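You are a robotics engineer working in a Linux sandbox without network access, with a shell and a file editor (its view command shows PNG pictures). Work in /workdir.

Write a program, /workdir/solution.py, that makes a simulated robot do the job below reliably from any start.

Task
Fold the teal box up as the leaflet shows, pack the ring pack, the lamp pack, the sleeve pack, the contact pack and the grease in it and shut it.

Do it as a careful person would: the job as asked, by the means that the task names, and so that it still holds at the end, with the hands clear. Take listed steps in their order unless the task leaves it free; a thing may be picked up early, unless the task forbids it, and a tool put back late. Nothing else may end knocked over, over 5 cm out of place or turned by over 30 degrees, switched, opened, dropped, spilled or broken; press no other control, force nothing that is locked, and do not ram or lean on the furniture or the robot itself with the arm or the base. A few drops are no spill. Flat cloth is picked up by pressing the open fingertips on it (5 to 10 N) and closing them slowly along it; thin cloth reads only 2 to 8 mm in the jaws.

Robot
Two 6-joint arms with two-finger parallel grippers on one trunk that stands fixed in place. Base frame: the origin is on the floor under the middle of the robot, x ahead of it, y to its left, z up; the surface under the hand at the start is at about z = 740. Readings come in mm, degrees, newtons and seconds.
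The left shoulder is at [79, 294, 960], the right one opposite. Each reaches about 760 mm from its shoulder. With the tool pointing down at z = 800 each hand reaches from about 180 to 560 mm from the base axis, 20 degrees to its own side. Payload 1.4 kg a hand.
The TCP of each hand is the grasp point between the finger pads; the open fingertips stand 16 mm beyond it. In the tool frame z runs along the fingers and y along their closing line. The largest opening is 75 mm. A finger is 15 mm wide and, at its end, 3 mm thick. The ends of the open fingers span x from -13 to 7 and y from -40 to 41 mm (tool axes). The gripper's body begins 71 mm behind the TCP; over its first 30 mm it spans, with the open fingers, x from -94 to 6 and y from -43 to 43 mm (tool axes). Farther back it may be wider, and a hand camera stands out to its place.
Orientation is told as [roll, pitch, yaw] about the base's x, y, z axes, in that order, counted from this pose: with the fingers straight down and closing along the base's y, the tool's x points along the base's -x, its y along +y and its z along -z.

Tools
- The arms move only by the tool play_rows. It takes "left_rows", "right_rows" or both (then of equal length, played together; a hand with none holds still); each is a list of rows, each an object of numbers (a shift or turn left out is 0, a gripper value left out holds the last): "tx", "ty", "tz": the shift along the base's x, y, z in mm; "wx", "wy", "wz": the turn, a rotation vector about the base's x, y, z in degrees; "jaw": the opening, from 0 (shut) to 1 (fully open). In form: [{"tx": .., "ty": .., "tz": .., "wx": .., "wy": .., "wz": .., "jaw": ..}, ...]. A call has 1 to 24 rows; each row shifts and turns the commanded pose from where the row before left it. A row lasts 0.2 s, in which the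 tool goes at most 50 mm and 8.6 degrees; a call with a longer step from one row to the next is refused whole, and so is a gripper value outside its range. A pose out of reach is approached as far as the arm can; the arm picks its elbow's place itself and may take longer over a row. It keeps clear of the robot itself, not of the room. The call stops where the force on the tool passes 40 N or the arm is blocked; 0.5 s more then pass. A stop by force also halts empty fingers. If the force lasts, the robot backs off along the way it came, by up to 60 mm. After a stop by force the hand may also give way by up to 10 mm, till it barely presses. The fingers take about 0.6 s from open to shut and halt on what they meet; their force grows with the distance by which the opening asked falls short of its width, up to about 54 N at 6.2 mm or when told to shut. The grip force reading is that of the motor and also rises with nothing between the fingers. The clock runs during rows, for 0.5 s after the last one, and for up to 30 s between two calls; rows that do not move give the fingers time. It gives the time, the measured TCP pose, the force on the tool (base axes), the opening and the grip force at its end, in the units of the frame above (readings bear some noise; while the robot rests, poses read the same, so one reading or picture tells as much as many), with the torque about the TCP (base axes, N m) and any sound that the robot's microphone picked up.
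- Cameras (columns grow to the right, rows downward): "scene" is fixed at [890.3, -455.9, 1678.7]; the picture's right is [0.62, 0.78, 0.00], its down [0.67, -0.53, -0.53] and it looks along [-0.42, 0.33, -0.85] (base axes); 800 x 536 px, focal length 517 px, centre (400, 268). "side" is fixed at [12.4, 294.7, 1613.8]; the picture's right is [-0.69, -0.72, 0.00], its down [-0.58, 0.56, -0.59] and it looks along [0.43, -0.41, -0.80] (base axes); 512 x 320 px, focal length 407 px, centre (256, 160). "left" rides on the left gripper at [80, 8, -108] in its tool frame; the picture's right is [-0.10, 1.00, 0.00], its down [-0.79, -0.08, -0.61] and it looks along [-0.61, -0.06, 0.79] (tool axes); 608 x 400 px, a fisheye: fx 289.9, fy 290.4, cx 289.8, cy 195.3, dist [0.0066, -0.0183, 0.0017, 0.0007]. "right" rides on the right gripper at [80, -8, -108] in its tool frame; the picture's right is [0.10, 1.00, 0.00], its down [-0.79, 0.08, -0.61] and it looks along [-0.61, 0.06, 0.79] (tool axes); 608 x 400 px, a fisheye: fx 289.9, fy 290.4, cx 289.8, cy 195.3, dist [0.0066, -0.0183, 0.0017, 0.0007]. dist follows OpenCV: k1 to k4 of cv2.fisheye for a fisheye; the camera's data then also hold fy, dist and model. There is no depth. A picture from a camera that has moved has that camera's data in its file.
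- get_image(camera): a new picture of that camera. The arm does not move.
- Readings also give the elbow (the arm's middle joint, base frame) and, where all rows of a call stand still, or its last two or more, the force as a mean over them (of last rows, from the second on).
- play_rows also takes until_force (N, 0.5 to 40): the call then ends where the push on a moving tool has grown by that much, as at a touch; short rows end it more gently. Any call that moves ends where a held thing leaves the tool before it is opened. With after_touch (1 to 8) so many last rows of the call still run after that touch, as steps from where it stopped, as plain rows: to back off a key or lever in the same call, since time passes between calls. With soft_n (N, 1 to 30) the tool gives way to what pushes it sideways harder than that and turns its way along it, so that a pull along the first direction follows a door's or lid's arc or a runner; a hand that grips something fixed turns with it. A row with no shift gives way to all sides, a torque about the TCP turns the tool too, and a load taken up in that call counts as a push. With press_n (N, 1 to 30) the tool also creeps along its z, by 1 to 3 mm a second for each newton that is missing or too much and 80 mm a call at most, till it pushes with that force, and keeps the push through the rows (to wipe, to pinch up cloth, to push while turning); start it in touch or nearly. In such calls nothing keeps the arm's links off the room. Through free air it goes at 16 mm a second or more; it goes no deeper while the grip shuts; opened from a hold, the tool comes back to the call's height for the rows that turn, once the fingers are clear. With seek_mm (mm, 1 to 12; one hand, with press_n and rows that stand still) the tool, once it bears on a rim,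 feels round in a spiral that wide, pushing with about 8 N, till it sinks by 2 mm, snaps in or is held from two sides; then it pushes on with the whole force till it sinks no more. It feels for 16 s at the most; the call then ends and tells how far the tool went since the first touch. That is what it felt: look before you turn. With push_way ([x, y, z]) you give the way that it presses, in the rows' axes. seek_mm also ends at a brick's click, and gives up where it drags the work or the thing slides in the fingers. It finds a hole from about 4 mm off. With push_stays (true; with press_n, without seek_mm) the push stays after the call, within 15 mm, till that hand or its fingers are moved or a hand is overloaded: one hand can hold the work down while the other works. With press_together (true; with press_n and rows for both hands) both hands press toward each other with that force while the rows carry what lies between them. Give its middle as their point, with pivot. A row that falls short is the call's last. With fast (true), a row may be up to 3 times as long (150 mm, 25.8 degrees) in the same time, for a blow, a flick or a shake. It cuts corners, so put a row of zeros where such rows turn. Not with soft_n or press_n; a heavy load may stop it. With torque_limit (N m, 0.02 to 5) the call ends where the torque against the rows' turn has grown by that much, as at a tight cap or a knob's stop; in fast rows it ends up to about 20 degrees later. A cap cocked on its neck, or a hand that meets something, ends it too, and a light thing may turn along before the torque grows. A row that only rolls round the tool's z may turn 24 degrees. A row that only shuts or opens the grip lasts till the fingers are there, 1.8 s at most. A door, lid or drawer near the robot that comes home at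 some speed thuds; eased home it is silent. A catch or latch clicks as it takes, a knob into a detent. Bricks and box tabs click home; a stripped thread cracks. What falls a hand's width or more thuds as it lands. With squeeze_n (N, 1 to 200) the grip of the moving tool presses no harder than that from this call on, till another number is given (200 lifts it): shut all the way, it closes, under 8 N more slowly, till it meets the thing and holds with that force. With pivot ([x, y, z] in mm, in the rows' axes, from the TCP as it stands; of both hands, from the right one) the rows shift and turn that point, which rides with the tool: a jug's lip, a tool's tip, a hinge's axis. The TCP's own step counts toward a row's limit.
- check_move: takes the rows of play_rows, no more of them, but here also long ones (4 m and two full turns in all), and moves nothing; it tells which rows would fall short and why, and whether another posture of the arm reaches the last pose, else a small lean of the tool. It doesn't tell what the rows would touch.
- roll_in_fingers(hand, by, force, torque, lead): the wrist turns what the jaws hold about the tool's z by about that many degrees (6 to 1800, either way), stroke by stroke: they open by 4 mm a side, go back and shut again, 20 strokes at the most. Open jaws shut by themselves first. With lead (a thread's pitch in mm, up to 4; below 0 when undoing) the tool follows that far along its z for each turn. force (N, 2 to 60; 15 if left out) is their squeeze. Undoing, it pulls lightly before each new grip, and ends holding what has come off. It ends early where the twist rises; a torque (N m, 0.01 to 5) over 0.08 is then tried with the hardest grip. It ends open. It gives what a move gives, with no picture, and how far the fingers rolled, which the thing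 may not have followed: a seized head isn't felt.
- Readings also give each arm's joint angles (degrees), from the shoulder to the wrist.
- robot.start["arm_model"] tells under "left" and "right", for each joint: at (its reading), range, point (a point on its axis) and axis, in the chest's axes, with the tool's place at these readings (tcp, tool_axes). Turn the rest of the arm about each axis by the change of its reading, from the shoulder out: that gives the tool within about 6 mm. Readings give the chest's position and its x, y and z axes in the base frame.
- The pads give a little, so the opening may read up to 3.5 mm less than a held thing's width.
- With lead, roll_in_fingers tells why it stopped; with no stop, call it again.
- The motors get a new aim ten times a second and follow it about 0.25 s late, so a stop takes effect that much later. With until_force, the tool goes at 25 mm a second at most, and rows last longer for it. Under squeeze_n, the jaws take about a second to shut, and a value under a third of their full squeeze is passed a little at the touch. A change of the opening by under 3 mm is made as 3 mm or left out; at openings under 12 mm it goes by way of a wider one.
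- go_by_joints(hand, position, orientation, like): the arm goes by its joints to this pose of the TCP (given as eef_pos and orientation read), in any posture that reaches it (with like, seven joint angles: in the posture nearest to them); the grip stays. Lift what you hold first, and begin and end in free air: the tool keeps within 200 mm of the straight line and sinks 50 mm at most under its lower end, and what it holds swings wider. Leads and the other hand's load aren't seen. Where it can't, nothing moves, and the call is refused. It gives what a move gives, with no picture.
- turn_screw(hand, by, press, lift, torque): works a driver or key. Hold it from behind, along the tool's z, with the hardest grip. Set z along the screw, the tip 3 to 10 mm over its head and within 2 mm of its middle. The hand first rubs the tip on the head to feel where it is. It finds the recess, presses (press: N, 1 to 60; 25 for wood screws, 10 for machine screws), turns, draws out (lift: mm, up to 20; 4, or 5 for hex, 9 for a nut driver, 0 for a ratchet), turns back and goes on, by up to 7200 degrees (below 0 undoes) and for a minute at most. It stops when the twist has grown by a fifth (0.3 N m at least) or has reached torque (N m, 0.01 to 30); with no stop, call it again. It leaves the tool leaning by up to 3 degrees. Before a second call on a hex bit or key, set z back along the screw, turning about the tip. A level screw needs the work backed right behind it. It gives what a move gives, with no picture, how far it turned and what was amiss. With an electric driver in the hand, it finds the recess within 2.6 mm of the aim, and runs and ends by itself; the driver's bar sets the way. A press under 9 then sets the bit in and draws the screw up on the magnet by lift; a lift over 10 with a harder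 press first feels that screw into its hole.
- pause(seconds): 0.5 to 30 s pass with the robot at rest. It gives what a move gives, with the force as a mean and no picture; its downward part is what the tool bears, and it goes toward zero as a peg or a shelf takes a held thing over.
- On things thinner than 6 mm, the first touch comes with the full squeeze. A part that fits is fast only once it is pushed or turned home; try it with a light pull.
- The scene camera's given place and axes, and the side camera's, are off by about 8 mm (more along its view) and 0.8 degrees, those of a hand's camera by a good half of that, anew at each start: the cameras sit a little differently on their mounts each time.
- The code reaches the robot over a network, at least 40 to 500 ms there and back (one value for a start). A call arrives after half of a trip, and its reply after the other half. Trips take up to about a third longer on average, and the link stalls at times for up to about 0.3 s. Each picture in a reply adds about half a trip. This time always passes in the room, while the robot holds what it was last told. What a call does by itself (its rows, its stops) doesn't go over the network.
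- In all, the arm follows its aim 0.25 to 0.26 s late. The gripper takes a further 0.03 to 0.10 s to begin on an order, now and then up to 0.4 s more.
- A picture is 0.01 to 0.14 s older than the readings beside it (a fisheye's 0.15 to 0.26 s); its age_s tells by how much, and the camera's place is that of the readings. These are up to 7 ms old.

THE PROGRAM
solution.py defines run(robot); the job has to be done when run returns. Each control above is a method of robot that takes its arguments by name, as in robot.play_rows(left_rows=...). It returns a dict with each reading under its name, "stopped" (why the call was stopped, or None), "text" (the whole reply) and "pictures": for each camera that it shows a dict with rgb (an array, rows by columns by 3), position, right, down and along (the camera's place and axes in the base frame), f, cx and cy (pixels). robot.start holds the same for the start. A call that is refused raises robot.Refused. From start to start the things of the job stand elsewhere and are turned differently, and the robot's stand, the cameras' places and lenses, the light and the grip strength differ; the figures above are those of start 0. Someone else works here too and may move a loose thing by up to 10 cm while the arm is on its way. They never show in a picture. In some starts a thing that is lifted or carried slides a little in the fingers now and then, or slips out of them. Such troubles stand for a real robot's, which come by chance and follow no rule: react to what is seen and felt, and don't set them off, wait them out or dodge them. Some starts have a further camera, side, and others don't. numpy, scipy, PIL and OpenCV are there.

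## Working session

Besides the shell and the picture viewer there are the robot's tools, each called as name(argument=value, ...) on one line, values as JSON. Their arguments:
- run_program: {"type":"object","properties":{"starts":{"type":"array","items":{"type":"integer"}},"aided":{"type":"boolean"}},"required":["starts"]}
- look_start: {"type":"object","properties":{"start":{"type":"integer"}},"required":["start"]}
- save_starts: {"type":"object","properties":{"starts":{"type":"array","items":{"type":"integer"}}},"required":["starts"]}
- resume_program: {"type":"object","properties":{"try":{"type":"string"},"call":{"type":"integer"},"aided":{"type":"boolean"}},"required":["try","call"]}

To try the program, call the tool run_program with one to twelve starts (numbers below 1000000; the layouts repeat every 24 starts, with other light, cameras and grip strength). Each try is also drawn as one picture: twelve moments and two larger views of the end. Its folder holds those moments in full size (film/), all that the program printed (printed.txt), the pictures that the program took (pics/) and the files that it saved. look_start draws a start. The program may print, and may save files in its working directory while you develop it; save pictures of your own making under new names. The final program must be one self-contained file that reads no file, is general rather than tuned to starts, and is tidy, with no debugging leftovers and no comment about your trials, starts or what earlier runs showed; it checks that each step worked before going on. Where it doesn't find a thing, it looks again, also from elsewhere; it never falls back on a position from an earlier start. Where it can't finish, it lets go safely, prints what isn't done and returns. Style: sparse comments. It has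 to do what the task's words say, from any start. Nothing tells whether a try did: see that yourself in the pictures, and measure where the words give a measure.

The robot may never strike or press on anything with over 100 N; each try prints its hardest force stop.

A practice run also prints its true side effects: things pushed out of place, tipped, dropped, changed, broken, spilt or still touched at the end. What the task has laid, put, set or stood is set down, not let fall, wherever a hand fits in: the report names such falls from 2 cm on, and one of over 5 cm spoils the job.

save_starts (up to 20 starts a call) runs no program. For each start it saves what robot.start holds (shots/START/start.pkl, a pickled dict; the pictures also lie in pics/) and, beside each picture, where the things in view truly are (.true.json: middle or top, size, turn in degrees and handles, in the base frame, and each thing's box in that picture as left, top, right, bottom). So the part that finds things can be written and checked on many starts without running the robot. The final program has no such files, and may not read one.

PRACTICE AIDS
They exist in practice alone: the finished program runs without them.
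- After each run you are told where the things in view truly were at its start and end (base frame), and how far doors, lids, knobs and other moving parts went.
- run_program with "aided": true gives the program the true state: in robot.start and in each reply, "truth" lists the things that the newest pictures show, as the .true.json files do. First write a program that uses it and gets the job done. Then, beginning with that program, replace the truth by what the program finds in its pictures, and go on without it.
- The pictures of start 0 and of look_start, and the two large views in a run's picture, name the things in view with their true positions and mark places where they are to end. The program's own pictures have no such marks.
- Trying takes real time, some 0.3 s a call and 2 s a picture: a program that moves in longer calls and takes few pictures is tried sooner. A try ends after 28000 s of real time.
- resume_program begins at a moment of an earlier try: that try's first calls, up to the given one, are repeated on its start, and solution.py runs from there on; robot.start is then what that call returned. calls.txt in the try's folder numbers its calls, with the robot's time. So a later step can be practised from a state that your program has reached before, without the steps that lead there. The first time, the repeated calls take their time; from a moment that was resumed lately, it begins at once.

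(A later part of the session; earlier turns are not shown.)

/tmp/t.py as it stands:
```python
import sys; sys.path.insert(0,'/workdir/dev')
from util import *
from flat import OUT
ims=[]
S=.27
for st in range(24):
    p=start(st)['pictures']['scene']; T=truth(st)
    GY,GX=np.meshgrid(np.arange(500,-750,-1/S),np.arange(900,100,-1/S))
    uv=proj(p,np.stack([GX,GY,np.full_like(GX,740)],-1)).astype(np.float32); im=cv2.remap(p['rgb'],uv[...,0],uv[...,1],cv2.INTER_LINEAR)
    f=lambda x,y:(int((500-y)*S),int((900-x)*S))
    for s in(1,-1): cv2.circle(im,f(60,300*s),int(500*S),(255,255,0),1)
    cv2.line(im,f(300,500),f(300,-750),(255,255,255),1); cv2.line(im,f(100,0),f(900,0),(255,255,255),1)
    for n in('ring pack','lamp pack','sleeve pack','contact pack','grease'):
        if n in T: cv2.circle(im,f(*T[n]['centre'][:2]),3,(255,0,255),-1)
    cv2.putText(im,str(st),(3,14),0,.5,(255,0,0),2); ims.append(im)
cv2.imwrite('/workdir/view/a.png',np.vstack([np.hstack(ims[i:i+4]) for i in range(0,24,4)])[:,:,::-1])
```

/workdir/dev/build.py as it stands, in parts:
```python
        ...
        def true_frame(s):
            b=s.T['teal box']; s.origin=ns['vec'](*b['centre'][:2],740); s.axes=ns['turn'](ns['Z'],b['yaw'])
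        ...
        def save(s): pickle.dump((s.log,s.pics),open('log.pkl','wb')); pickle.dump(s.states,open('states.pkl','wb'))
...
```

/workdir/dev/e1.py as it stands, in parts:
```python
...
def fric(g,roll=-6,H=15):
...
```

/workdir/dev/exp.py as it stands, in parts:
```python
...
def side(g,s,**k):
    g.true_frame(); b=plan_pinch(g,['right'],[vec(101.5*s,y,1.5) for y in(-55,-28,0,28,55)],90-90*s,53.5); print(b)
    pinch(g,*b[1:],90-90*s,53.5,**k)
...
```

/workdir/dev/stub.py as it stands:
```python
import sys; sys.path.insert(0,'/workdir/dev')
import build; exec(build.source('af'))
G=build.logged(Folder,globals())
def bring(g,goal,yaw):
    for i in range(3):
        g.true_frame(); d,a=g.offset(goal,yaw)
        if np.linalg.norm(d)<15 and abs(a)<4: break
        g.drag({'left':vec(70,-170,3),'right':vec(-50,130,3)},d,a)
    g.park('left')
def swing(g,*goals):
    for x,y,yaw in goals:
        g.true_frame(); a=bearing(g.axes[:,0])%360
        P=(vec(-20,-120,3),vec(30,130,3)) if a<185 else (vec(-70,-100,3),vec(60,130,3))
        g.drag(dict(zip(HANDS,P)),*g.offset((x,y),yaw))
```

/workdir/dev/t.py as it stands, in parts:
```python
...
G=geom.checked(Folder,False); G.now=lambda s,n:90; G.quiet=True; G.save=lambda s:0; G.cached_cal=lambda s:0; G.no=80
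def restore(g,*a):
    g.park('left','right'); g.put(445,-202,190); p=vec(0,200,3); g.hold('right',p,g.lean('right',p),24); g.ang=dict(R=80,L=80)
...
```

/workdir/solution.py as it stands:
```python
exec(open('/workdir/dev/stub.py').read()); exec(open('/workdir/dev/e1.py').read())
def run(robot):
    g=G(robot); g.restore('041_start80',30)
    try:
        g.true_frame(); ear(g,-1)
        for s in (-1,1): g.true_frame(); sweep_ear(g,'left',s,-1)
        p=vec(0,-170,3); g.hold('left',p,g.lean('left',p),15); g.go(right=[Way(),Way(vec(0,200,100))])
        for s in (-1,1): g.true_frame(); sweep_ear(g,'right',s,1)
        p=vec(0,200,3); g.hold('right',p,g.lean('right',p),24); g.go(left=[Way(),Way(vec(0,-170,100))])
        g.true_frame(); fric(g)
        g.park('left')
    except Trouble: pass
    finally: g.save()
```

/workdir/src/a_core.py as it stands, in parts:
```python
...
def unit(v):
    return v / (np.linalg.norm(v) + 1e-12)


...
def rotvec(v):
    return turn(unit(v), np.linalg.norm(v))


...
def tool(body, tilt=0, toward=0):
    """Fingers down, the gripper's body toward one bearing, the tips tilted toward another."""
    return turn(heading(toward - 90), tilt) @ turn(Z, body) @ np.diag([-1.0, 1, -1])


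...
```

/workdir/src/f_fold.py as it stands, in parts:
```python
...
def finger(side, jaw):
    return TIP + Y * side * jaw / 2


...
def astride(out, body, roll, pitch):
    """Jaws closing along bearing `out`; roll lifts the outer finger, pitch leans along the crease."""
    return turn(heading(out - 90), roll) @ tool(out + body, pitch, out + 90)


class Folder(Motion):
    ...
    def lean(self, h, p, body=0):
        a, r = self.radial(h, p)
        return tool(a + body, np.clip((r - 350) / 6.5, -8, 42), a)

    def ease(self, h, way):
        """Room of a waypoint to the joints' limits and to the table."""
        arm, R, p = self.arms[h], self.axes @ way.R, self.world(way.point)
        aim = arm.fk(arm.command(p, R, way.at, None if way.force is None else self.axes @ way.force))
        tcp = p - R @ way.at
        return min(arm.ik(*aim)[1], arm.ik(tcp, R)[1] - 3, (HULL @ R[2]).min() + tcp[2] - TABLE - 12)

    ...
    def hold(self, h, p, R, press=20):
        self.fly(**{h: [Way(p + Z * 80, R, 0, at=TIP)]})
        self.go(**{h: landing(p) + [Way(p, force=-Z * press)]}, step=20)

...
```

View /workdir/runs/042_start80/film.png

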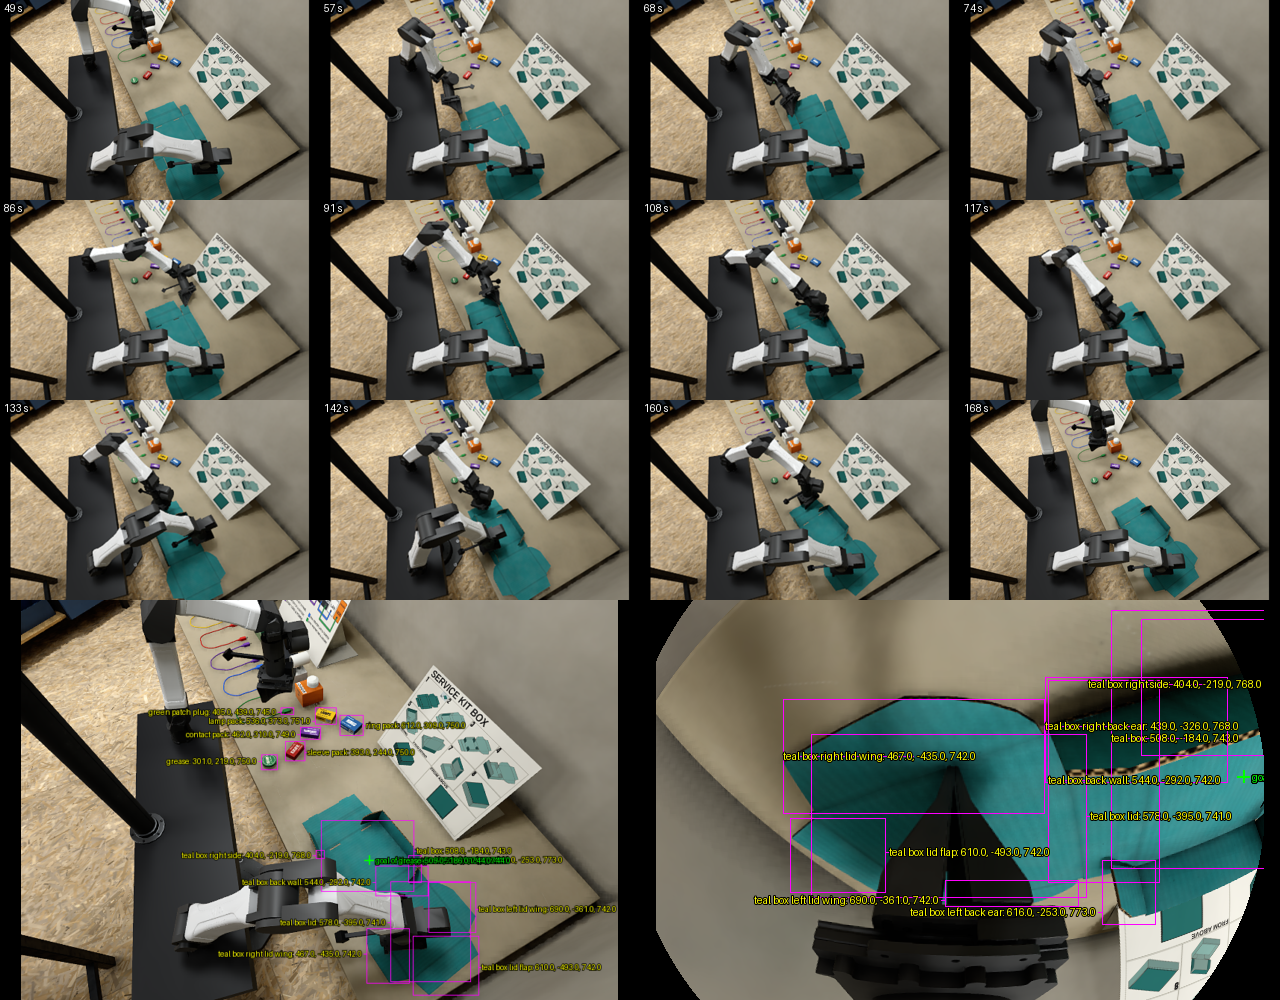

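```bash
cd /workdir
cat dev/geom.py dev/t.py; sed -n 1,30p dev/flat.py
```

```text
"""offline clearance check: fake robot + point models"""
import numpy as np, build
from scipy.spatial import cKDTree
ns={}; exec(build.source('a'),ns); Arm=ns['Arm']; turn=ns['turn']; X,Y,Z=np.eye(3); from flat import OUT
from scipy.spatial.transform import Rotation as Rot
def boxpts(lo,hi,d=10):
    g=np.stack(np.meshgrid(*[np.linspace(a,b,max(2,int((b-a)/d)+2)) for a,b in zip(lo,hi)]),-1).reshape(-1,3)
    return g[((g==lo)|(g==hi)).any(1)]
def cyl(a,b,r,d=12):
    u=(b-a)/np.linalg.norm(b-a); v=np.cross(u,[.3,.5,.81]); v/=np.linalg.norm(v); w=np.cross(u,v); t=np.linspace(0,2*np.pi,int(6.3*r/d)+3)
    ring=np.outer(np.cos(t),v)+np.outer(np.sin(t),w)
    return np.concatenate([c+ring*r for c in np.linspace(a,b,int(np.linalg.norm(b-a)/d)+2)]+[c+ring*r/2 for c in (a,b)])
FIN=np.array([(x,0,z) for z in np.linspace(16,-71,16) for x in np.linspace(-6-(16-z)*.6,6,int(3+(16-z)/10))])
BODY=np.concatenate([boxpts((-94,-43,-101),(6,43,-71)),cyl(np.array([-44,0,-101.]),np.array([-44,0,-200.]),31),boxpts((60,-26,-130),(102,26,-90)),cyl(np.array([-15,0,-140.]),np.array([80,0,-112.]),8)])
def hand(arm,q,jaw,fingers=True,body=True):
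    p,R,P,A=arm.chain(q); o=[]
    if fingers: o+=[(FIN+Y*s*(jaw/2+2))@R.T+p for s in(1,-1)]
    if body:
        w=A[4]*-arm.sign; o+=[BODY@R.T+p,cyl(P[4],P[4]+w*95,31),cyl(P[3]-A[3]*35,P[3]+A[3]*35,32),cyl(P[3],P[4]+w*60,25),cyl(P[3],P[2],28,20)]
    return np.concatenate(o)
PAN={ # parent, hinge point, outward, polygon
'base':(None,None,None,[(-100,-85),(100,-85),(100,85),(-100,85)]),
'F':('base',(0,-86.8),(0,-1),[(-102,-87),(102,-87),(102,-139),(-102,-139)]),'T':('F',(0,-139.7),(0,-1),[(-98,-140),(98,-140),(98,-146),(-98,-146)]),
'I':('T',(0,-146.5),(0,-1),[(-98,-147),(98,-147),(96,-199),(-96,-199)]),'B':('base',(0,86.4),(0,1),[(-102,87),(102,87),(102,139),(-102,139)]),
'Lid':('B',(0,139.2),(0,1),[(-97,140),(97,140),(97,303),(-97,303)]),'Flap':('Lid',(0,303),(0,1),[(-92,303),(92,303),(81,350),(-81,350)])}
for n,s in(('R',1),('L',-1)):
    PAN[n]=('base',(101.5*s,0),(s,0),[(101.5*s,-84),(155*s,-84),(155*s,84),(101.5*s,84)])
    PAN[n+'w']=('Lid',(97.1*s,0),(s,0),[(97*s,146),(122*s,162),(143*s,198),(143*s,281),(97*s,297)])
    for e,t in(('Fe',-1),('Be',1)): PAN[n+e]=(n,(0,83*t),(0,t),[(105*s,83*t),(105*s,143.5*t),(143*s,143.5*t),(153.5*s,123*t),(153.5*s,83*t)])
def fill(poly):
    import cv2; P=np.array(poly,np.float32); g=np.stack(np.meshgrid(np.arange(P[:,0].min(),P[:,0].max(),6),np.arange(P[:,1].min(),P[:,1].max(),6)),-1).reshape(-1,2)
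    g=[p for p in g if cv2.pointPolygonTest(P,tuple(map(float,p)),False)>0]+[p for a,b in zip(P,np.roll(P,1,0)) for p in np.linspace(a,b,int(np.linalg.norm(a-b)/4)+2)]
    return np.c_[np.array(g),np.full(len(g),1.5)]
PTS={n:fill(v[3]) for n,v in PAN.items()}
def panels(ang):
    out={}
    for n in PAN:
        P=PTS[n]; m=n
        while PAN[m][0]:
            par,h,u,_=PAN[m]; h=np.array([*h,1.5]); P=(P-h)@turn(np.cross([*u,0],Z),ang.get(m,0)).T+h; m=par
        out[n]=P
    return out
class Fake:
    def __init__(s):
        s.arms={h:Arm(h) for h in('left','right')}; s.pose={'left':(np.array([330,200,980.]),ns['tool'](0)),'right':(np.array([320,-200,970.]),ns['tool'](0))}; s.jaw={h:75 for h in s.arms}; s.t=0; s.start=s.reply(); s.trace=[]
    def reply(s):
        r=dict(stopped=None,text='',time=s.t)
        for h,(p,R) in s.pose.items(): r.update({h+'_eef_pos':p,h+'_orientation':Rot.from_matrix(R@ns['tool'](0).T).as_euler('xyz',degrees=True),h+'_opening':s.jaw[h],h+'_finger_force':0,h+'_ft_force':np.zeros(3)})
        return r
    def pause(s,seconds): s.t+=seconds; s.trace=[]; return s.reply()
    def play_rows(s,**k):
        s.trace=[]; n=len(k.get('left_rows') or k.get('right_rows')); s.t+=n*.2+.9
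        for i in range(n):
            for h in s.arms:
                if h+'_rows' in k:
                    r=k[h+'_rows'][i]; v=np.array([r.get(a,0) for a in('tx','ty','tz','wx','wy','wz')],float); p,R=s.pose[h]
                    assert np.linalg.norm(v[:3])<=50 and np.linalg.norm(v[3:])<=8.6,v
                    s.pose[h]=p+v[:3],ns['rotvec'](v[3:])@R; s.jaw[h]=r.get('jaw',s.jaw[h]/75)*75
            s.trace.append((dict(s.pose),dict(s.jaw)))
        return s.reply()
def checked(Base,noff=False):
    """prints per call: ik room, hand-hand gap, gap of hand bodies / fingers to the raised panels"""
    class G(Base):
        ang={}; tag=''; quiet=False
        def __init__(s): super().__init__(Fake()); s.ang={}; s.worst=[999]*3
        def resolve(s,h,w):
            if noff: w=type(w)(w.point,w.R,w.jaw,None,w.at)
            return super().resolve(h,w)
        def call(s,name,**a):
            if name=='get_image': return {}
            r=super().call(name,**a); tr=s.robot.trace; hs=[h for h in s.arms if h+'_rows' in a]
            if not tr: return r
            room=gap=bb=999; who=''; P=panels(s.ang); names=[n for n in P if P[n][:,2].max()>8]
            for pose,jaw in tr[::-2]:
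                ik={h:s.arms[h].ik(*pose[h]) for h in s.arms}; room=min([room]+[ik[h][1] for h in hs])
                C={h:hand(s.arms[h],ik[h][0],jaw[h]) for h in ik}; gap=min(gap,cKDTree(C['left']).query(C['right'],distance_upper_bound=150)[0].min())
                for h in hs:
                    B=s.local(hand(s.arms[h],ik[h][0],jaw[h],False)); t=cKDTree(B)
                    for n,d in [('table',B[:,2].min())]+[(n,t.query(P[n])[0].min()) for n in names]:
                        if d<bb: bb,who=d,h[0]+n
            s.worst=[min(a,b) for a,b in zip(s.worst,(room,gap,bb))]
            fn=[f.function for f in __import__('inspect').stack()[1:6] if f.function not in('play','move','fly','call')][:1]
            if not s.quiet or room<8 or gap<25 or bb<15: print(f"{fn[0]} {s.tag} t={s.robot.t:.0f} room {room:.0f} gap {gap:.0f} body {bb:.0f} {who}")
            s.tag=''; return r
        def true_frame(s): pass
        def put(s,x,y,yaw): s.origin=np.array([x,y,740.]); s.axes=turn(Z,yaw)
    return G
import build,geom,time,re
exec(build.source('af')); exec(open('e1.py').read()); np.set_printoptions(precision=1,suppress=True)
G=geom.checked(Folder,False); G.now=lambda s,n:90; G.quiet=True; G.save=lambda s:0; G.cached_cal=lambda s:0; G.no=80
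def restore(g,*a):
    g.park('left','right'); g.put(445,-202,190); p=vec(0,200,3); g.hold('right',p,g.lean('right',p),24); g.ang=dict(R=80,L=80)
G.restore=restore
exec(open('../solution.py').read().split('\n',1)[1].replace('G(robot)','G()').replace('finally: g.save()','finally: print(g.worst)')); run(0)
from util import *; from kin import *
from scipy.optimize import least_squares
from scipy import ndimage as ni
half=[(0,-198.5),(39,-198.5),(41,-201.5),(72,-201.5),(74,-198.5),(96,-198.5),(98.5,-146.5),(98.5,-140),(102,-140),(102,-84),(105,-84),(105,-143.5),(143,-143.5),(153.5,-123),(153.5,-84),(155,-84),(155,84),(153.5,84),(153.5,123),(143,143.5),(105,143.5),(105,84),(102,84),(102,140),(98,140),(98,146),(110,151),(122,162),(133,178),(143,198),(143,281),(98,297),(98,304),(92,304),(81,350),(0,350)]
OUT=np.array(half[1:-1]+[(-x,y) for x,y in half[-2:0:-1]],float)
def sdf(poly=OUT):
    S=4; m=np.zeros((900*S,700*S),np.uint8); cv2.fillPoly(m,[np.round((poly+[350,370])*S*16).astype(np.int32)],1,shift=4)
    d=(cv2.distanceTransform(1-m,cv2.DIST_L2,0)-cv2.distanceTransform(m,cv2.DIST_L2,0)).astype(float)/S; d=cv2.GaussianBlur(d,(0,0),1.5)
    return lambda P: ni.map_coordinates(d,[(P[:,1]+370)*S,(P[:,0]+350)*S],order=1,mode='nearest')
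D=sdf()
def rays(p,uv):
    x=(uv[:,0]-p['cx'])/p['f']; y=(uv[:,1]-p['cy'])/p.get('fy',p['f'])
    if p.get('model')=='fisheye':
        d=np.hypot(x,y)+1e-9; t=d.copy(); k=p['dist']
        for _ in range(6): t2=t*t; t=d/(1+t2*(k[0]+t2*(k[1]+t2*(k[2]+t2*k[3]))))
        return np.stack([np.sin(t)*x/d,np.sin(t)*y/d,np.cos(t)],1)
    v=np.stack([x,y,np.ones_like(x)],1); return v/np.linalg.norm(v,axis=1)[:,None]
def edgepts(p):
    f=cv2.GaussianBlur(p['rgb'].astype(np.float32),(0,0),0.8); s=f.mean(-1)
    t=((f[...,1]+f[...,2])/2-f[...,0])/(s+12)
    hue=(f[...,1]-f[...,2])/(s+12)
    m=((t>0.25)&(np.abs(hue)<0.3)&(s>25)).astype(np.uint8)
    n,l,st,_=cv2.connectedComponentsWithStats(m); m=np.isin(l,[i for i in range(1,n) if st[i,4]>0.15*st[1:,4].max()]).astype(np.uint8)
    pts=np.concatenate([c[:,0] for c in cv2.findContours(m,cv2.RETR_LIST,cv2.CHAIN_APPROX_NONE)[0]]).astype(float)
    g=cv2.GaussianBlur(m.astype(np.float32),(0,0),1.5); gy,gx=np.gradient(g)
    S=lambda a,P: ni.map_coordinates(a,[P[...,1],P[...,0]],order=1,mode='nearest')
    nrm=-np.stack([S(gx,pts),S(gy,pts)],1); nrm/=np.linalg.norm(nrm,axis=1)[:,None]+1e-9
    ks=np.arange(-4,4.1,0.5); prof=S(f[...,0],pts[:,None]+nrm[:,None]*ks[:,None])
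    ok=(prof[:,-1]>prof[:,0]+25)&(prof[:,-1]>75)&(S(t,pts+4*nrm)<0.1)
    w=np.clip((prof-prof[:,:1])/(prof[:,-1:]-prof[:,:1]+1e-6),0,1); off=4-np.trapezoid(w,ks,axis=1)
```

```bash
cd /workdir/dev; cat > e2.py <<'E'
def slant(g,h,p,toward,tilt=40,ways=None):
    best=max((min(12,*(g.ease(h,Way(q,tool(a,t,a),at=TIP)) for q in p))-.15*abs(a-toward)-.2*abs(t-tilt),a,t) for a in range(toward-70,toward+71,10) for t in (tilt-8,tilt,tilt+6))
    print('slant',best); return tool(best[1],best[2],best[1])
def sweep_ear(g,h,s,t,top=150,r=40,z=16):
    O=vec(s*101.5,t*83,z); W=[]
    for a in range(0,top+1,15):
        c,n=np.cos(np.radians(a)),np.sin(np.radians(a)); u=vec(-s*n,t*c,0); m=vec(s*c,t*n,0)
        W.append(Way(O+u*r+m*5,force=-m*1.5))
    p=O+vec(s*42,t*r,0); q=O+vec(-s*56,-t*8,0); R=slant(g,h,[p,W[-1].point,q],180+t*90)
    g.fly(**{h:[Way(p+Z*75,R,0,at=TIP)]})
    g.go(**{h:[Way(p+Z*10),Way(p)]+W+[Way()]*4},step=20)
    g.go(**{h:[Way(q),Way(q+vec(-s*20,0,0)),Way(q+vec(-s*20,0,80))]},step=25)
def chain(F,H,r=35):
    u=lambda a:vec(0,-np.cos(np.radians(a)),np.sin(np.radians(a))); n=u(F+H+90)
    return vec(0,-86.8,1.5)+u(F)*52.9+u(F+min(H,90))*6.8+u(F+H)*r-n*1.5,n
def roll_over(g,x=10):
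    R=lambda roll,pitch=0:astride(270,-90,roll,pitch); A=lambda jaw:finger(-1,jaw); X0=X*x
    g.fly(left=[Way(vec(x,-240,45),R(-58),0,at=TIP)])
    g.go(left=[Way(vec(x,-205,17)),Way(vec(x,-168,12))],step=15)
    W=[]
    for F,H,roll,pitch,jaw,f in [(0,37,-58,0,0,1),(12,37,-55,0,0,2),(25,38,-50,0,0,2),(38,40,-45,-2,0,2),(50,42,-40,-5,0,2),(62,45,-34,-8,15,2),(75,48,-28,-11,35,2.5),(87,52,-22,-14,55,3),(90,62,-18,-16,62,3.5)]:
        p,n=chain(F,H); W.append(Way(p+X0,R(roll,pitch),jaw,n*f,A(jaw)))
    g.go(left=W,step=15); W=[]
    for H,roll in [(75,-15),(90,-12),(105,-10),(120,-8),(135,-6)]:
        p,n=chain(90,H,38); jaw=p[1]+92; W.append(Way(p+X0,R(roll,-22),jaw,n*4,A(jaw)))
    g.go(left=W+[Way(force=n*4)]*2,step=12); W=[]
    for H in (150,165):
        p,n=chain(90,H,40); jaw=p[1]+91; W.append(Way(p+X0,R(-4,-22),jaw,-Z*2,A(jaw)))
    g.go(left=W+[Way()]*2,step=8)
    g.go(left=[Way(vec(x,-83,14),jaw=0,at=TIP)]*5,squeeze_n=200)
    g.go(left=[Way(jaw=50)]*5)
def hold_base(g,press=24):
    p=vec(0,62,3); g.hold('right',p,tool(200,24,235),press)
E
cat > ../solution.py <<'E'
exec(open('/workdir/dev/stub.py').read()); exec(open('/workdir/dev/e1.py').read()); exec(open('/workdir/dev/e2.py').read())
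def run(robot):
    g=G(robot); g.restore('042_start80',38)
    try:
        g.true_frame(); p=vec(0,-170,3); g.hold('left',p,g.lean('left',p),18); g.go(right=[Way(),Way(vec(0,200,100))])
        for s in (-1,1): g.true_frame(); sweep_ear(g,'right',s,1)
        g.true_frame(); hold_base(g); g.go(left=[Way(),Way(vec(0,-170,100))]); g.ang=dict(R=80,L=80,RBe=80,LBe=80)
        for s in (-1,1): g.true_frame(); sweep_ear(g,'left',s,-1)
        g.ang=dict(R=80,L=80,RBe=80,LBe=80,RFe=80,LFe=80)
        g.true_frame(); fric(g)
        g.true_frame(); roll_over(g)
    except Trouble: pass
    finally: g.save()
E
sed -i "s/exec(open('e1.py').read());/[exec(open(f).read(),globals()) for f in re.findall(r'dev\/(e\\\\d+.py)',open('..\/solution.py').readline())];/" t.py; head -2 t.py; python3 t.py
```

```text
import build,geom,time,re
exec(build.source('af')); [exec(open(f).read(),globals()) for f in re.findall(r'dev/(e\d+.py)',open('../solution.py').readline())]; np.set_printoptions(precision=1,suppress=True)
slant (6.0, 230, 40)
slant (7.5, 240, 40)
go  t=40 room 47 gap 150 body 2 rRBe
slant (7.5, 120, 40)
slant (12.0, 90, 40)
go  t=71 room 27 gap 67 body 2 rRBe
go  t=74 room 13 gap 66 body 2 rRBe
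go  t=87 room 6 gap 73 body 35 lR
go  t=90 room 4 gap 61 body 36 lR
go  t=92 room 7 gap 69 body 38 lR
go  t=93 room 7 gap 69 body 38 lR
[np.float64(3.7560048522410057), np.float64(61.486184073429726), np.float64(1.771242365095902)]
```

resume_program(try="042_start80", call=38, aided=true)

```text
start 80: the program ran to its end; ended at 185 s after 30 calls; force stops 0; side effects: kitbox is still touched; picture: runs/043_start80/film.png
truly, at the start (base frame, mm): teal box middle [505.0, 21.0, 741.0], turned 161.0 degrees; ring pack middle [612.0, 309.0, 750.0], turned -54.0 degrees; teal box inside top [505.0, 19.0, 743.0], turned 161.0 degrees; lamp pack middle [536.0, 373.0, 751.0], turned -38.0 degrees; sleeve pack middle [393.0, 244.0, 750.0], turned -137.0 degrees; contact pack middle [462.0, 310.0, 749.0], turned 155.0 degrees; grease middle [301.0, 219.0, 750.0], turned -89.0 degrees; teal box right back ear middle [347.0, -43.0, 741.0], turned to 0.0 degrees (shut 90.0, open 0.0); teal box right side middle [384.0, 63.0, 741.0], turned to 0.0 degrees (shut 90.0, open 0.0); teal box right lid wing middle [320.0, -152.0, 741.0], turned to 0.0 degrees (shut 90.0, open 0.0); teal box back wall middle [468.0, -86.0, 741.0], turned to -0.0 degrees (shut 90.0, open 0.0); teal box right front ear middle [422.0, 169.0, 741.0], turned to -0.0 degrees (shut 90.0, open 0.0); teal box lid middle [432.0, -188.0, 741.0], turned to 0.0 degrees (shut 90.0, open 0.0); green patch lead middle [287.0, 473.0, 743.0]; green patch plug middle [405.0, 439.0, 745.0], turned -78.0 degrees; teal box front wall middle [543.0, 128.0, 741.0], turned to -0.0 degrees (shut 90.0, open 0.0)
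truly, at the end (base frame, mm): teal box middle [437.0, -201.0, 741.0], turned -170.0 degrees; ring pack middle [612.0, 309.0, 750.0], turned -54.0 degrees; teal box inside top [438.0, -203.0, 743.0], turned -170.0 degrees; lamp pack middle [536.0, 373.0, 751.0], turned -38.0 degrees; sleeve pack middle [393.0, 244.0, 750.0], turned -137.0 degrees; contact pack middle [462.0, 310.0, 749.0], turned 155.0 degrees; grease middle [301.0, 219.0, 750.0], turned -89.0 degrees; teal box front wall middle [417.0, -90.0, 742.0], turned to 0.0 degrees (shut 90.0, open 0.0); teal box back wall middle [458.0, -313.0, 741.0], turned to 0.0 degrees (shut 90.0, open 0.0); teal box wall top middle [412.0, -60.0, 741.0], turned to -0.0 degrees (shut 90.0, open 0.0); teal box right front ear middle [339.0, -126.0, 775.0], turned to 72.4 degrees (shut 90.0, open 0.0); teal box right back ear middle [372.0, -304.0, 776.0], turned to 77.4 degrees (shut 90.0, open 0.0); teal box inner wall middle [406.0, -32.0, 742.0], turned to 0.1 degrees (shut 90.0, open 0.0); teal box left back ear middle [534.0, -274.0, 776.0], turned to 78.4 degrees (shut 90.0, open 0.0); teal box left front ear middle [502.0, -98.0, 776.0], turned to 77.0 degrees (shut 90.0, open 0.0); teal box right side middle [329.0, -221.0, 767.0], turned to 71.9 degrees (shut 90.0, open 0.0)
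truly, parts that move: teal box right back ear turns from 90 (shut) to 0 (open) degrees: 0 at the start, -1.4 to 144.3 on the way, 77.4 at the end; teal box right side turns from 90 (shut) to 0 (open) degrees: 0 at the start, 0 to 75.6 on the way, 71.9 at the end; teal box right lid wing turns from 90 (shut) to 0 (open) degrees: 0 at the start, 0 to 0.2 on the way, 0.2 at the end; teal box back wall turns from 90 (shut) to 0 (open) degrees: -0 at the start, -2.3 to 3.5 on the way, 0 at the end; teal box right front ear turns from 90 (shut) to 0 (open) degrees: -0 at the start, -0 to 136.1 on the way, 72.4 at the end; teal box lid turns from 90 (shut) to 0 (open) degrees: 0 at the start, 0 to 17.6 on the way, 4.6 at the end; teal box front wall turns from 90 (shut) to 0 (open) degrees: -0 at the start, -1.5 to 0.8 on the way, 0 at the end; teal box left lid wing turns from 90 (shut) to 0 (open) degrees: 0.2 at the start, 0.2 to 0.2 on the way, 0.2 at the end
```

```bash
cd /workdir; cat runs/043_*/out.txt
```

```text
#39 hold t=103 l[0 -169 84] e[0 1 1] F[-5 5 -1] o0/42 | 439,-201,191 t1 z742 B=-2 F=1 I=1 Lid=2 RBe=-1 T=1
#40 go t=106 l[0 -173 0] e[0 -3 -3] F[0 -1 18] o0/41 | 439,-201,191 t1 z742 F=0 I=0 LFe=2 RFe=8 T=0
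#41 go t=108 r[0 199 95] e[0 -1 -5] F[4 -2 -2] o0/0 | 439,-201,191 t1 z742 Lid=3
slant (6.0, 230, 40)
#42 sweep_ear t=112 r[-146 126 93] e[-2 3 2] F[-8 3 -1] o0/0 | 439,-201,191 t1 z742 LBe=-2 L=81
#43 go t=117 r[-76 51 16] e[1 1 0] F[2 0 0] o0/0 | 437,-201,190 B=0 LBe=146 L=74
#44 go t=119 r[-25 74 93] e[1 -1 -3] F[-1 0 -2] o0/0 | 437,-201,190 LBe=78
slant (7.5, 240, 40)
#45 sweep_ear t=121 r[141 124 91] e[-3 1 0] F[-1 0 -3] o0/0 | 437,-201,190 R=76
#46 go t=126 r[73 53 15] e[-4 3 -1] F[-1 0 -1] o0/0 | 437,-201,190 B=-1 RBe=144 R=66
#47 go t=128 r[27 75 93] e[1 0 -3] F[2 0 -4] o0/0 | 437,-201,190 RBe=77
#48 hold t=130 r[0 61 85] e[0 -1 2] F[-4 2 0] o0/0 | 437,-201,190 
#49 go t=133 r[1 63 0] e[1 1 -3] F[0 -1 22] o0/0 | 437,-201,190 B=0
#50 go t=135 l[1 -170 96] e[1 0 -4] F[0 -2 -1] o0/42 | 437,-201,190 
slant (7.5, 120, 40)
#51 sweep_ear t=137 l[-143 -124 95] e[0 -1 4] F[9 -7 0] o0/41 | 437,-201,190 Lid=5
#52 go t=142 l[-77 -52 19] e[0 -1 3] F[-1 2 1] o0/42 | 437,-201,190 LFe=144 L=72
#53 go t=144 l[-24 -77 91] e[1 -2 -5] F[-2 3 -2] o0/41 | 437,-201,190 LFe=77
slant (12.0, 90, 40)
#54 sweep_ear t=146 l[143 -125 86] e[0 -2 -5] F[-4 6 -2] o0/41 | 437,-201,190 
#55 go t=151 l[76 -52 18] e[-2 -1 2] F[0 -1 1] o0/42 | 437,-201,190 RFe=136 R=72
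#56 go t=153 l[26 -77 90] e[0 -2 -6] F[-1 2 -2] o0/41 | 437,-201,190 RFe=72
#57 fric t=156 l[2 -209 80] e[2 1 0] F[-3 3 0] o40/0 | 437,-201,190 
#58 go t=161 l[2 -190 -3] e[2 8 -3] F[4 -9 6] o41/3 | 437,-201,190 
#59 go t=163 l[2 -187 -2] e[2 12 -2] F[0 -12 6] o41/6 r[4 59 -1] e[4 -3 -4] F[-3 7 22] o0/0 | 437,-201,190 
#60 go t=166 l[-2 -93 91] e[-2 29 13] F[3 -4 -1] o40/0 r[1 63 0] e[1 1 -3] F[-1 0 21] o0/0 | 437,-201,190 
#61 go t=168 l[1 -247 34] e[1 2 -1] F[-7 5 -2] o40/0 | 437,-201,190 
#62 roll_over t=170 l[10 -240 47] e[0 0 2] F[-2 1 -2] o0/42 | 437,-201,190 
#63 go t=172 l[11 -170 14] e[1 -2 2] F[1 -2 3] o0/42 | 437,-201,190 
#64 go t=176 l[14 -53 65] e[4 -2 -11] F[1 -3 0] o62/0 | 437,-201,190 
#65 go t=179 l[15 -84 8] e[5 -32 -21] F[1 -3 1] o40/0 | 437,-201,190 
#66 go t=181 l[10 -71 11] e[0 -3 -6] F[0 -1 -1] o23/0 | 437,-201,190 
#67 go t=183 l[10 -85 9] e[0 -2 -5] F[-1 1 -1] o0/43 | 437,-201,190 
#68 go t=185 l[10 -85 9] e[0 -2 -5] F[-1 2 0] o51/0 | 437,-201,190 
```

```bash
cd /workdir/runs; for r in 036_start8 038_start8 039_start8 035_start80; do echo == $r; grep -n -A5 -E "fric" $r/out.txt | cut -c1-200 | head -24; done; ls -d 03[5-9]* 04*
```

```text
== 036_start8
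9:#9 fric t=24 l[-2 -207 83] e[-2 3 3] F[-3 4 1] o40/0 | 440,-196,190 
10-#10 go t=28 l[4 -199 -2] e[4 -1 -2] F[3 -11 8] o40/3 | 440,-196,190 
11-#11 go t=30 l[3 -189 -1] e[3 10 -1] F[-5 -9 6] o41/7 r[7 195 -6] e[7 -5 -9] F[-3 5 16] o0/41 | 440,-196,190 
12-#12 go t=34 l[-1 -94 91] e[-1 29 13] F[-3 4 1] o40/0 r[6 198 -6] e[6 -2 -9] F[-3 1 19] o0/41 | 441,-198,190 F=-1 I=-2 T=7
13-#13 go t=36 l[2 -249 32] e[2 -1 -3] F[-3 5 -3] o40/0 | 441,-198,190 
14:#14 fric t=37 l[0 -212 82] e[0 -1 2] F[6 -6 -1] o40/0 | 441,-198,190 
15-#15 go t=41 l[1 -201 -2] e[1 -3 -2] F[0 -7 8] o40/3 | 441,-198,190 T=5
16-#16 go t=43 l[0 -189 -1] e[0 10 -1] F[-1 -13 8] o41/6 r[7 194 -6] e[6 -4 -9] F[-2 5 17] o0/41 | 441,-198,190 I=-1 T=6
17-#17 go t=46 l[-2 -116 84] e[-2 6 6] F[4 -10 0] o40/2 r[7 196 -6] e[7 -2 -9] F[-5 1 19] o0/42 | 441,-198,190 t6 z753 B=4 F=15 I=13 Lid=2 RBe=4 T=79
18-#18 go t=48 l[0 -248 31] e[0 0 -4] F[-3 4 -1] o40/0 | 441,-198,190 B=0 F=0 I=2 Lid=0 RBe=1 T=36
19:#19 fric t=49 l[-2 -211 81] e[-2 0 1] F[5 -6 0] o40/0 | 441,-198,190 
20-#20 go t=53 l[-3 -191 -1] e[-3 8 -1] F[-2 -5 7] o41/4 | 441,-198,190 F=-2 I=-1 T=13
21-#21 go t=55 l[-2 -188 -1] e[-2 11 -1] F[7 -20 7] o41/6 r[7 194 -5] e[6 -4 -8] F[-2 6 16] o0/41 | 441,-198,190 
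22-#22 go t=58 l[-6 -119 82] e[-6 3 4] F[6 -13 0] o40/2 r[7 197 -5] e[6 -1 -8] F[-3 2 19] o0/42 | 441,-199,190 t8 z757 B=5 F=14 I=10 Lid=3 T=80
23-#23 go t=60 l[1 -248 33] e[1 0 -2] F[-5 6 -2] o40/0 | 441,-198,190 B=0 F=0 I=2 Lid=0 T=37
== 038_start8
== 039_start8
== 035_start80
12:#11 fric t=30 l[2 -211 82] e[2 -1 2] F[5 -4 1] o40/0 | 437,-196,190 
13-#12 go t=35 l[1 -190 -2] e[1 8 -2] F[-4 1 5] o40/2 | 437,-196,190 
14-#13 go t=36 l[2 -187 -2] e[2 11 -2] F[-2 -10 6] o41/6 r[4 195 -2] e[4 -5 -5] F[-1 4 18] o0/42 | 437,-196,190 
15-#14 go t=40 l[0 -179 71] e[0 -13 -7] F[7 -14 0] o40/2 r[3 199 -2] e[3 -1 -5] F[-2 0 20] o0/42 | 437,-197,190 t9 z759 B=4 F=9 I=6 Lid=4 RBe=4 T=6
16-#15 go t=41 l[-6 -174 95] e[-6 -8 -3] F[7 -8 -2] o40/0 | 437,-196,190 B=-1 F=-1 I=0 Lid=1 RBe=1 T=0
17-8.4 -90 -4
18:#16 fric t=42 l[0 -213 76] e[0 -2 -4] F[-7 6 -1] o40/0 | 437,-196,190 
19-#17 go t=47 l[-1 -191 -3] e[-1 8 -3] F[5 -12 5] o40/3 | 437,-196,190 
20-#18 go t=48 l[0 -188 -3] e[0 11 -3] F[7 -19 6] o41/5 r[4 195 -3] e[4 -5 -6] F[-3 5 19] o0/42 | 437,-196,190 
21-#19 go t=52 l[-2 -179 73] e[-2 -13 -6] F[-1 -3 0] o40/2 r[3 199 -2] e[3 -1 -5] F[-1 0 21] o0/42 | 437,-197,190 t9 z760 B=5 F=9 I=5 Lid=5 T=6
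22-#20 go t=53 l[-7 -173 97] e[-7 -7 -2] F[-2 2 -2] o40/0 | 437,-196,190 B=-1 F=-1 I=1 Lid=1 T=0
23-8.4 -90 -4
24:#21 fric t=54 l[1 -209 78] e[1 1 -2] F[-6 7 0] o40/0 | 437,-196,190 
25-#22 go t=58 l[-1 -190 -3] e[-1 8 -3] F[0 -7 6] o41/2 | 437,-196,190 I=0
26-#23 go t=60 l[0 -188 -2] e[0 11 -2] F[0 -12 6] o41/5 r[4 195 -3] e[4 -5 -6] F[-2 5 19] o0/42 | 437,-196,190 
27-#24 go t=64 l[-1 -179 71] e[-1 -13 -8] F[6 -11 0] o40/3 r[4 198 -2] e[4 -2 -5] F[-2 2 21] o0/42 | 437,-197,190 t9 z759 B=4 F=9 I=5 Lid=4 T=6
28-#25 go t=65 l[-3 -172 95] e[-3 -6 -4] F[6 -6 0] o40/0 | 437,-196,190 B=0 F=0 I=0 Lid=0 T=0
035_start104
035_start56
035_start8
035_start80
036_start8
037_start8
038_start8
039_start8
040_start8
040_start80
041_start80
042_start80
043_start80
```

```bash
cd /workdir/dev
cat >> e2.py <<'E'
def prise(g,x=25):
    p=vec(110,15,28); R=astride(0,90,-10,-8); O=vec(-60,330,0); T=rotvec(unit(vec(-1,-.3,0))*4.5)
    g.fly(right=[Way(p+vec(12,0,70),R,45,at=TIP)]); g.go(right=[Way(p)],step=20)
    g.go(right=[Way(jaw=0)]*4,squeeze_n=200)
    g.go(right=[Way(O+T@(p-O),T@R)],step=8)
    L=lambda roll:astride(270,-90,roll,0)
    g.fly(left=[Way(vec(x,-240,45),L(-58),0,at=TIP)])
    g.go(left=[Way(vec(x,-215,12)),Way(vec(x,-180,10))],step=15)
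    g.go(right=[Way(p,R),Way(force=-Z*10)],left=[Way(vec(x,-178,20))],step=8)
    W=[]
    for F,roll in [(20,-56),(30,-52),(40,-48),(50,-44),(58,-40)]:
        q,n=chain(F,8,30); W.append(Way(q+X*x,L(roll),0,n*1.5))
    g.go(left=W,step=15)
    g.go(left=[Way(chain(20,0,40)[0]+X*x,L(-52)),Way(vec(x,-240,45))],right=[Way(),Way(jaw=35),Way(),Way(),Way(p+vec(10,0,70))],step=25)
def roll_over(g,x=10):
    R=lambda roll,pitch=0:astride(270,-90,roll,pitch); A=lambda jaw:finger(-1,jaw); X0=X*x
    g.fly(left=[Way(vec(x,-230,35),R(-55),0,at=TIP)])
    g.go(left=[Way(vec(x,-205,20)),Way(vec(x,-170,18))],step=15)
    W=[]
    for F,H,roll,pitch,jaw,f in [(25,5,-55,0,0,1.5),(38,8,-50,0,0,1.5),(50,10,-45,-2,0,1.5),(62,12,-40,-5,0,1.5),(75,14,-34,-8,0,1.5),(87,18,-28,-11,15,2),(90,32,-24,-14,30,3),(90,46,-21,-15,45,3.5),(90,60,-18,-16,58,3.5)]:
        p,n=chain(F,H); W.append(Way(p+X0,R(roll,pitch),jaw,n*f,A(jaw)))
    g.go(left=W,step=15); W=[]
    for H,roll in [(75,-15),(90,-12),(105,-10),(120,-8),(135,-6)]:
        p,n=chain(90,H,38); jaw=p[1]+92; W.append(Way(p+X0,R(roll,-22),jaw,n*4,A(jaw)))
    g.go(left=W[:2]); g.go(left=W[2:]+[Way(force=n*4)]*2,step=12); W=[]
    for H in (150,165):
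        p,n=chain(90,H,40); jaw=p[1]+91; W.append(Way(p+X0,R(-4,-22),jaw,-Z*2,A(jaw)))
    g.go(left=W+[Way()]*2,step=8)
    g.go(left=[Way(vec(x,-83,16),jaw=0,at=TIP)]*5,squeeze_n=200)
    g.go(left=[Way(jaw=50)]*5)
E
cat > ../solution.py <<'E'
exec(open('/workdir/dev/stub.py').read()); exec(open('/workdir/dev/e1.py').read()); exec(open('/workdir/dev/e2.py').read())
def run(robot):
    g=G(robot); g.restore('043_start80',61); g.ang=dict(R=80,L=80,RBe=80,LBe=80,RFe=80,LFe=80)
    try:
        g.true_frame(); g.go(left=[Way(vec(0,-250,60))],right=[Way(),Way(vec(0,62,100))]); prise(g)
        g.true_frame(); hold_base(g,18)
        g.true_frame(); roll_over(g)
    except Trouble: pass
    finally: g.save()
E
python3 t.py
```

```text
go  t=36 room 50 gap 999 body 1 rRBe
go  t=47 room 6 gap 73 body 35 lR
go  t=49 room 4 gap 61 body 36 lR
go  t=51 room 7 gap 69 body 40 lR
go  t=53 room 7 gap 69 body 40 lR
[np.float64(3.75472633468425), np.float64(61.42114707114472), np.float64(1.4153089769129477)]
```

resume_program(try="043_start80", call=61, aided=true)

```text
start 80: the program ran to its end; ended at 214 s after 20 calls; force stops 0; side effects: kitbox is still touched; kitbox inner is still touched; picture: runs/044_start80/film.png
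truly, at the start (base frame, mm): teal box middle [505.0, 21.0, 741.0], turned 161.0 degrees; ring pack middle [612.0, 309.0, 750.0], turned -54.0 degrees; teal box inside top [505.0, 19.0, 743.0], turned 161.0 degrees; lamp pack middle [536.0, 373.0, 751.0], turned -38.0 degrees; sleeve pack middle [393.0, 244.0, 750.0], turned -137.0 degrees; contact pack middle [462.0, 310.0, 749.0], turned 155.0 degrees; grease middle [301.0, 219.0, 750.0], turned -89.0 degrees; teal box right back ear middle [347.0, -43.0, 741.0], turned to 0.0 degrees (shut 90.0, open 0.0); teal box right side middle [384.0, 63.0, 741.0], turned to 0.0 degrees (shut 90.0, open 0.0); teal box right lid wing middle [320.0, -152.0, 741.0], turned to 0.0 degrees (shut 90.0, open 0.0); teal box back wall middle [468.0, -86.0, 741.0], turned to -0.0 degrees (shut 90.0, open 0.0); teal box right front ear middle [422.0, 169.0, 741.0], turned to -0.0 degrees (shut 90.0, open 0.0); teal box lid middle [432.0, -188.0, 741.0], turned to 0.0 degrees (shut 90.0, open 0.0); green patch lead middle [287.0, 473.0, 743.0]; green patch plug middle [405.0, 439.0, 745.0], turned -78.0 degrees; teal box front wall middle [543.0, 128.0, 741.0], turned to -0.0 degrees (shut 90.0, open 0.0)
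truly, at the end (base frame, mm): teal box middle [436.0, -221.0, 741.0], turned -171.0 degrees; ring pack middle [612.0, 309.0, 750.0], turned -54.0 degrees; teal box inside top [436.0, -222.0, 743.0], turned -171.0 degrees; lamp pack middle [536.0, 373.0, 751.0], turned -38.0 degrees; sleeve pack middle [393.0, 244.0, 750.0], turned -137.0 degrees; contact pack middle [462.0, 310.0, 749.0], turned 155.0 degrees; grease middle [301.0, 219.0, 750.0], turned -89.0 degrees; teal box wall top middle [423.0, -144.0, 796.0], turned to 56.3 degrees (shut 90.0, open 0.0); teal box inner wall middle [428.0, -172.0, 804.0], turned to 11.9 degrees (shut 90.0, open 0.0); teal box back wall middle [455.0, -332.0, 741.0], turned to 0.0 degrees (shut 90.0, open 0.0); teal box front wall middle [422.0, -138.0, 768.0], turned to 96.9 degrees (shut 90.0, open 0.0); teal box right back ear middle [371.0, -322.0, 774.0], turned to 77.2 degrees (shut 90.0, open 0.0); teal box left back ear middle [530.0, -295.0, 774.0], turned to 78.1 degrees (shut 90.0, open 0.0); teal box right front ear middle [341.0, -169.0, 773.0], turned to 126.1 degrees (shut 90.0, open 0.0); teal box left front ear middle [509.0, -141.0, 773.0], turned to 125.5 degrees (shut 90.0, open 0.0); teal box right side middle [329.0, -238.0, 767.0], turned to 75.3 degrees (shut 90.0, open 0.0)
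truly, parts that move: teal box right back ear turns from 90 (shut) to 0 (open) degrees: 0 at the start, -0.7 to 144.3 on the way, 77.2 at the end; teal box right side turns from 90 (shut) to 0 (open) degrees: 0 at the start, 0 to 79.9 on the way, 75.3 at the end; teal box right lid wing turns from 90 (shut) to 0 (open) degrees: 0 at the start, 0 to 0.2 on the way, 0.2 at the end; teal box back wall turns from 90 (shut) to 0 (open) degrees: -0 at the start, -2.3 to -0 on the way, 0 at the end; teal box right front ear turns from 90 (shut) to 0 (open) degrees: -0 at the start, -0 to 136.1 on the way, 126.1 at the end; teal box lid turns from 90 (shut) to 0 (open) degrees: 0 at the start, 0 to 5 on the way, 5 at the end; teal box front wall turns from 90 (shut) to 0 (open) degrees: -0 at the start, -0 to 97.7 on the way, 96.9 at the end; teal box left lid wing turns from 90 (shut) to 0 (open) degrees: 0.2 at the start, 0.2 to 0.2 on the way, 0.2 at the end
```

```bash
cd /workdir; cat runs/044_*/out.txt
```

```text
#62 go t=170 l[0 -249 56] e[0 1 -4] F[-1 1 -1] o40/0 r[-1 60 97] e[-1 -2 -3] F[1 0 -3] o0/0 | 437,-201,190 LBe=78 L=72 RBe=77 RFe=72 R=72
#63 prise t=174 r[121 14 98] e[-1 -1 0] F[-4 3 1] o45/0 | 437,-201,190 LFe=77
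#64 go t=176 r[108 15 30] e[-2 0 2] F[0 2 3] o45/0 | 437,-201,190 
#65 go t=177 r[104 15 31] e[-6 0 3] F[0 1 1] o2/56 | 437,-203,190 R=79
#66 go t=179 r[110 19 52] e[1 1 -3] F[0 -1 0] o2/55 | 430,-204,190 t5 z758 R=78
#67 prise t=181 l[24 -239 47] e[-1 1 2] F[-1 0 1] o0/42 | 431,-204,190 t5 z758 
#68 go t=183 l[27 -181 12] e[2 -1 2] F[1 -1 1] o0/42 | 431,-204,190 t5 z758 
#69 go t=186 l[24 -181 13] e[-1 -3 -7] F[0 0 -2] o0/42 r[110 16 29] e[0 1 1] F[-2 0 10] o2/55 | 433,-203,189 F=9 I=4 R=80 T=4
#70 go t=188 l[25 -133 76] e[0 -2 -3] F[3 -5 0] o0/42 | 433,-203,189 F=52 I=7 RFe=80 T=8
#71 go t=191 l[23 -239 41] e[-2 1 -4] F[-2 0 0] o0/42 r[122 13 97] e[2 -2 -1] F[-1 1 -3] o35/0 | 436,-220,189 F=22 I=1 RFe=72 R=77 T=1
#72 hold t=194 r[-2 62 84] e[-2 0 1] F[6 -3 1] o0/41 | 436,-220,189 Lid=5
#73 go t=197 r[0 65 2] e[0 3 -1] F[-4 2 16] o0/42 | 436,-220,189 
#74 roll_over t=198 l[7 -232 35] e[-3 -2 0] F[5 -2 3] o0/42 | 436,-220,189 
#75 go t=200 l[10 -173 20] e[0 -3 2] F[2 -2 2] o0/42 | 436,-220,189 
#76 go t=204 l[8 -48 86] e[-2 3 10] F[-4 3 4] o58/0 | 436,-220,189 F=96 I=14 LFe=112 RFe=111 R=71 T=24
#77 go t=206 l[8 -41 71] e[-2 1 15] F[2 -3 7] o50/0 | 436,-220,189 F=98 LFe=120 RFe=120 R=72 T=44
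#78 go t=207 l[5 -42 65] e[-5 10 36] F[-1 5 12] o40/1 | 436,-220,189 I=15 LFe=125 RFe=125 R=74 T=50
#79 go t=210 l[4 -42 63] e[-6 26 47] F[4 -5 9] o23/0 | 436,-221,189 F=97 I=14 LFe=126 RFe=126 R=75 T=54
#80 go t=212 l[3 -46 64] e[-7 37 48] F[5 -4 6] o0/42 | 436,-220,189 F=96 I=12 LFe=123 RFe=123 T=55
#81 go t=214 l[3 -68 59] e[-7 15 43] F[3 -4 9] o51/0 | 436,-221,189 F=97 LFe=126 RFe=126 T=56
```

```bash
cd /workdir; python3 -c "
from PIL import Image
im=Image.open('runs/044_start80/film.png'); print(im.size); im.crop((0,600,1280,1000)).save('view/a.png')"; ls runs/044_start80/film
```

```text
(1280, 1000)
00_99s.png
01_106s.png
02_117s.png
03_126s.png
04_133s.png
05_142s.png
06_161s.png
07_170s.png
08_181s.png
09_191s.png
10_204s.png
11_214s.png
```

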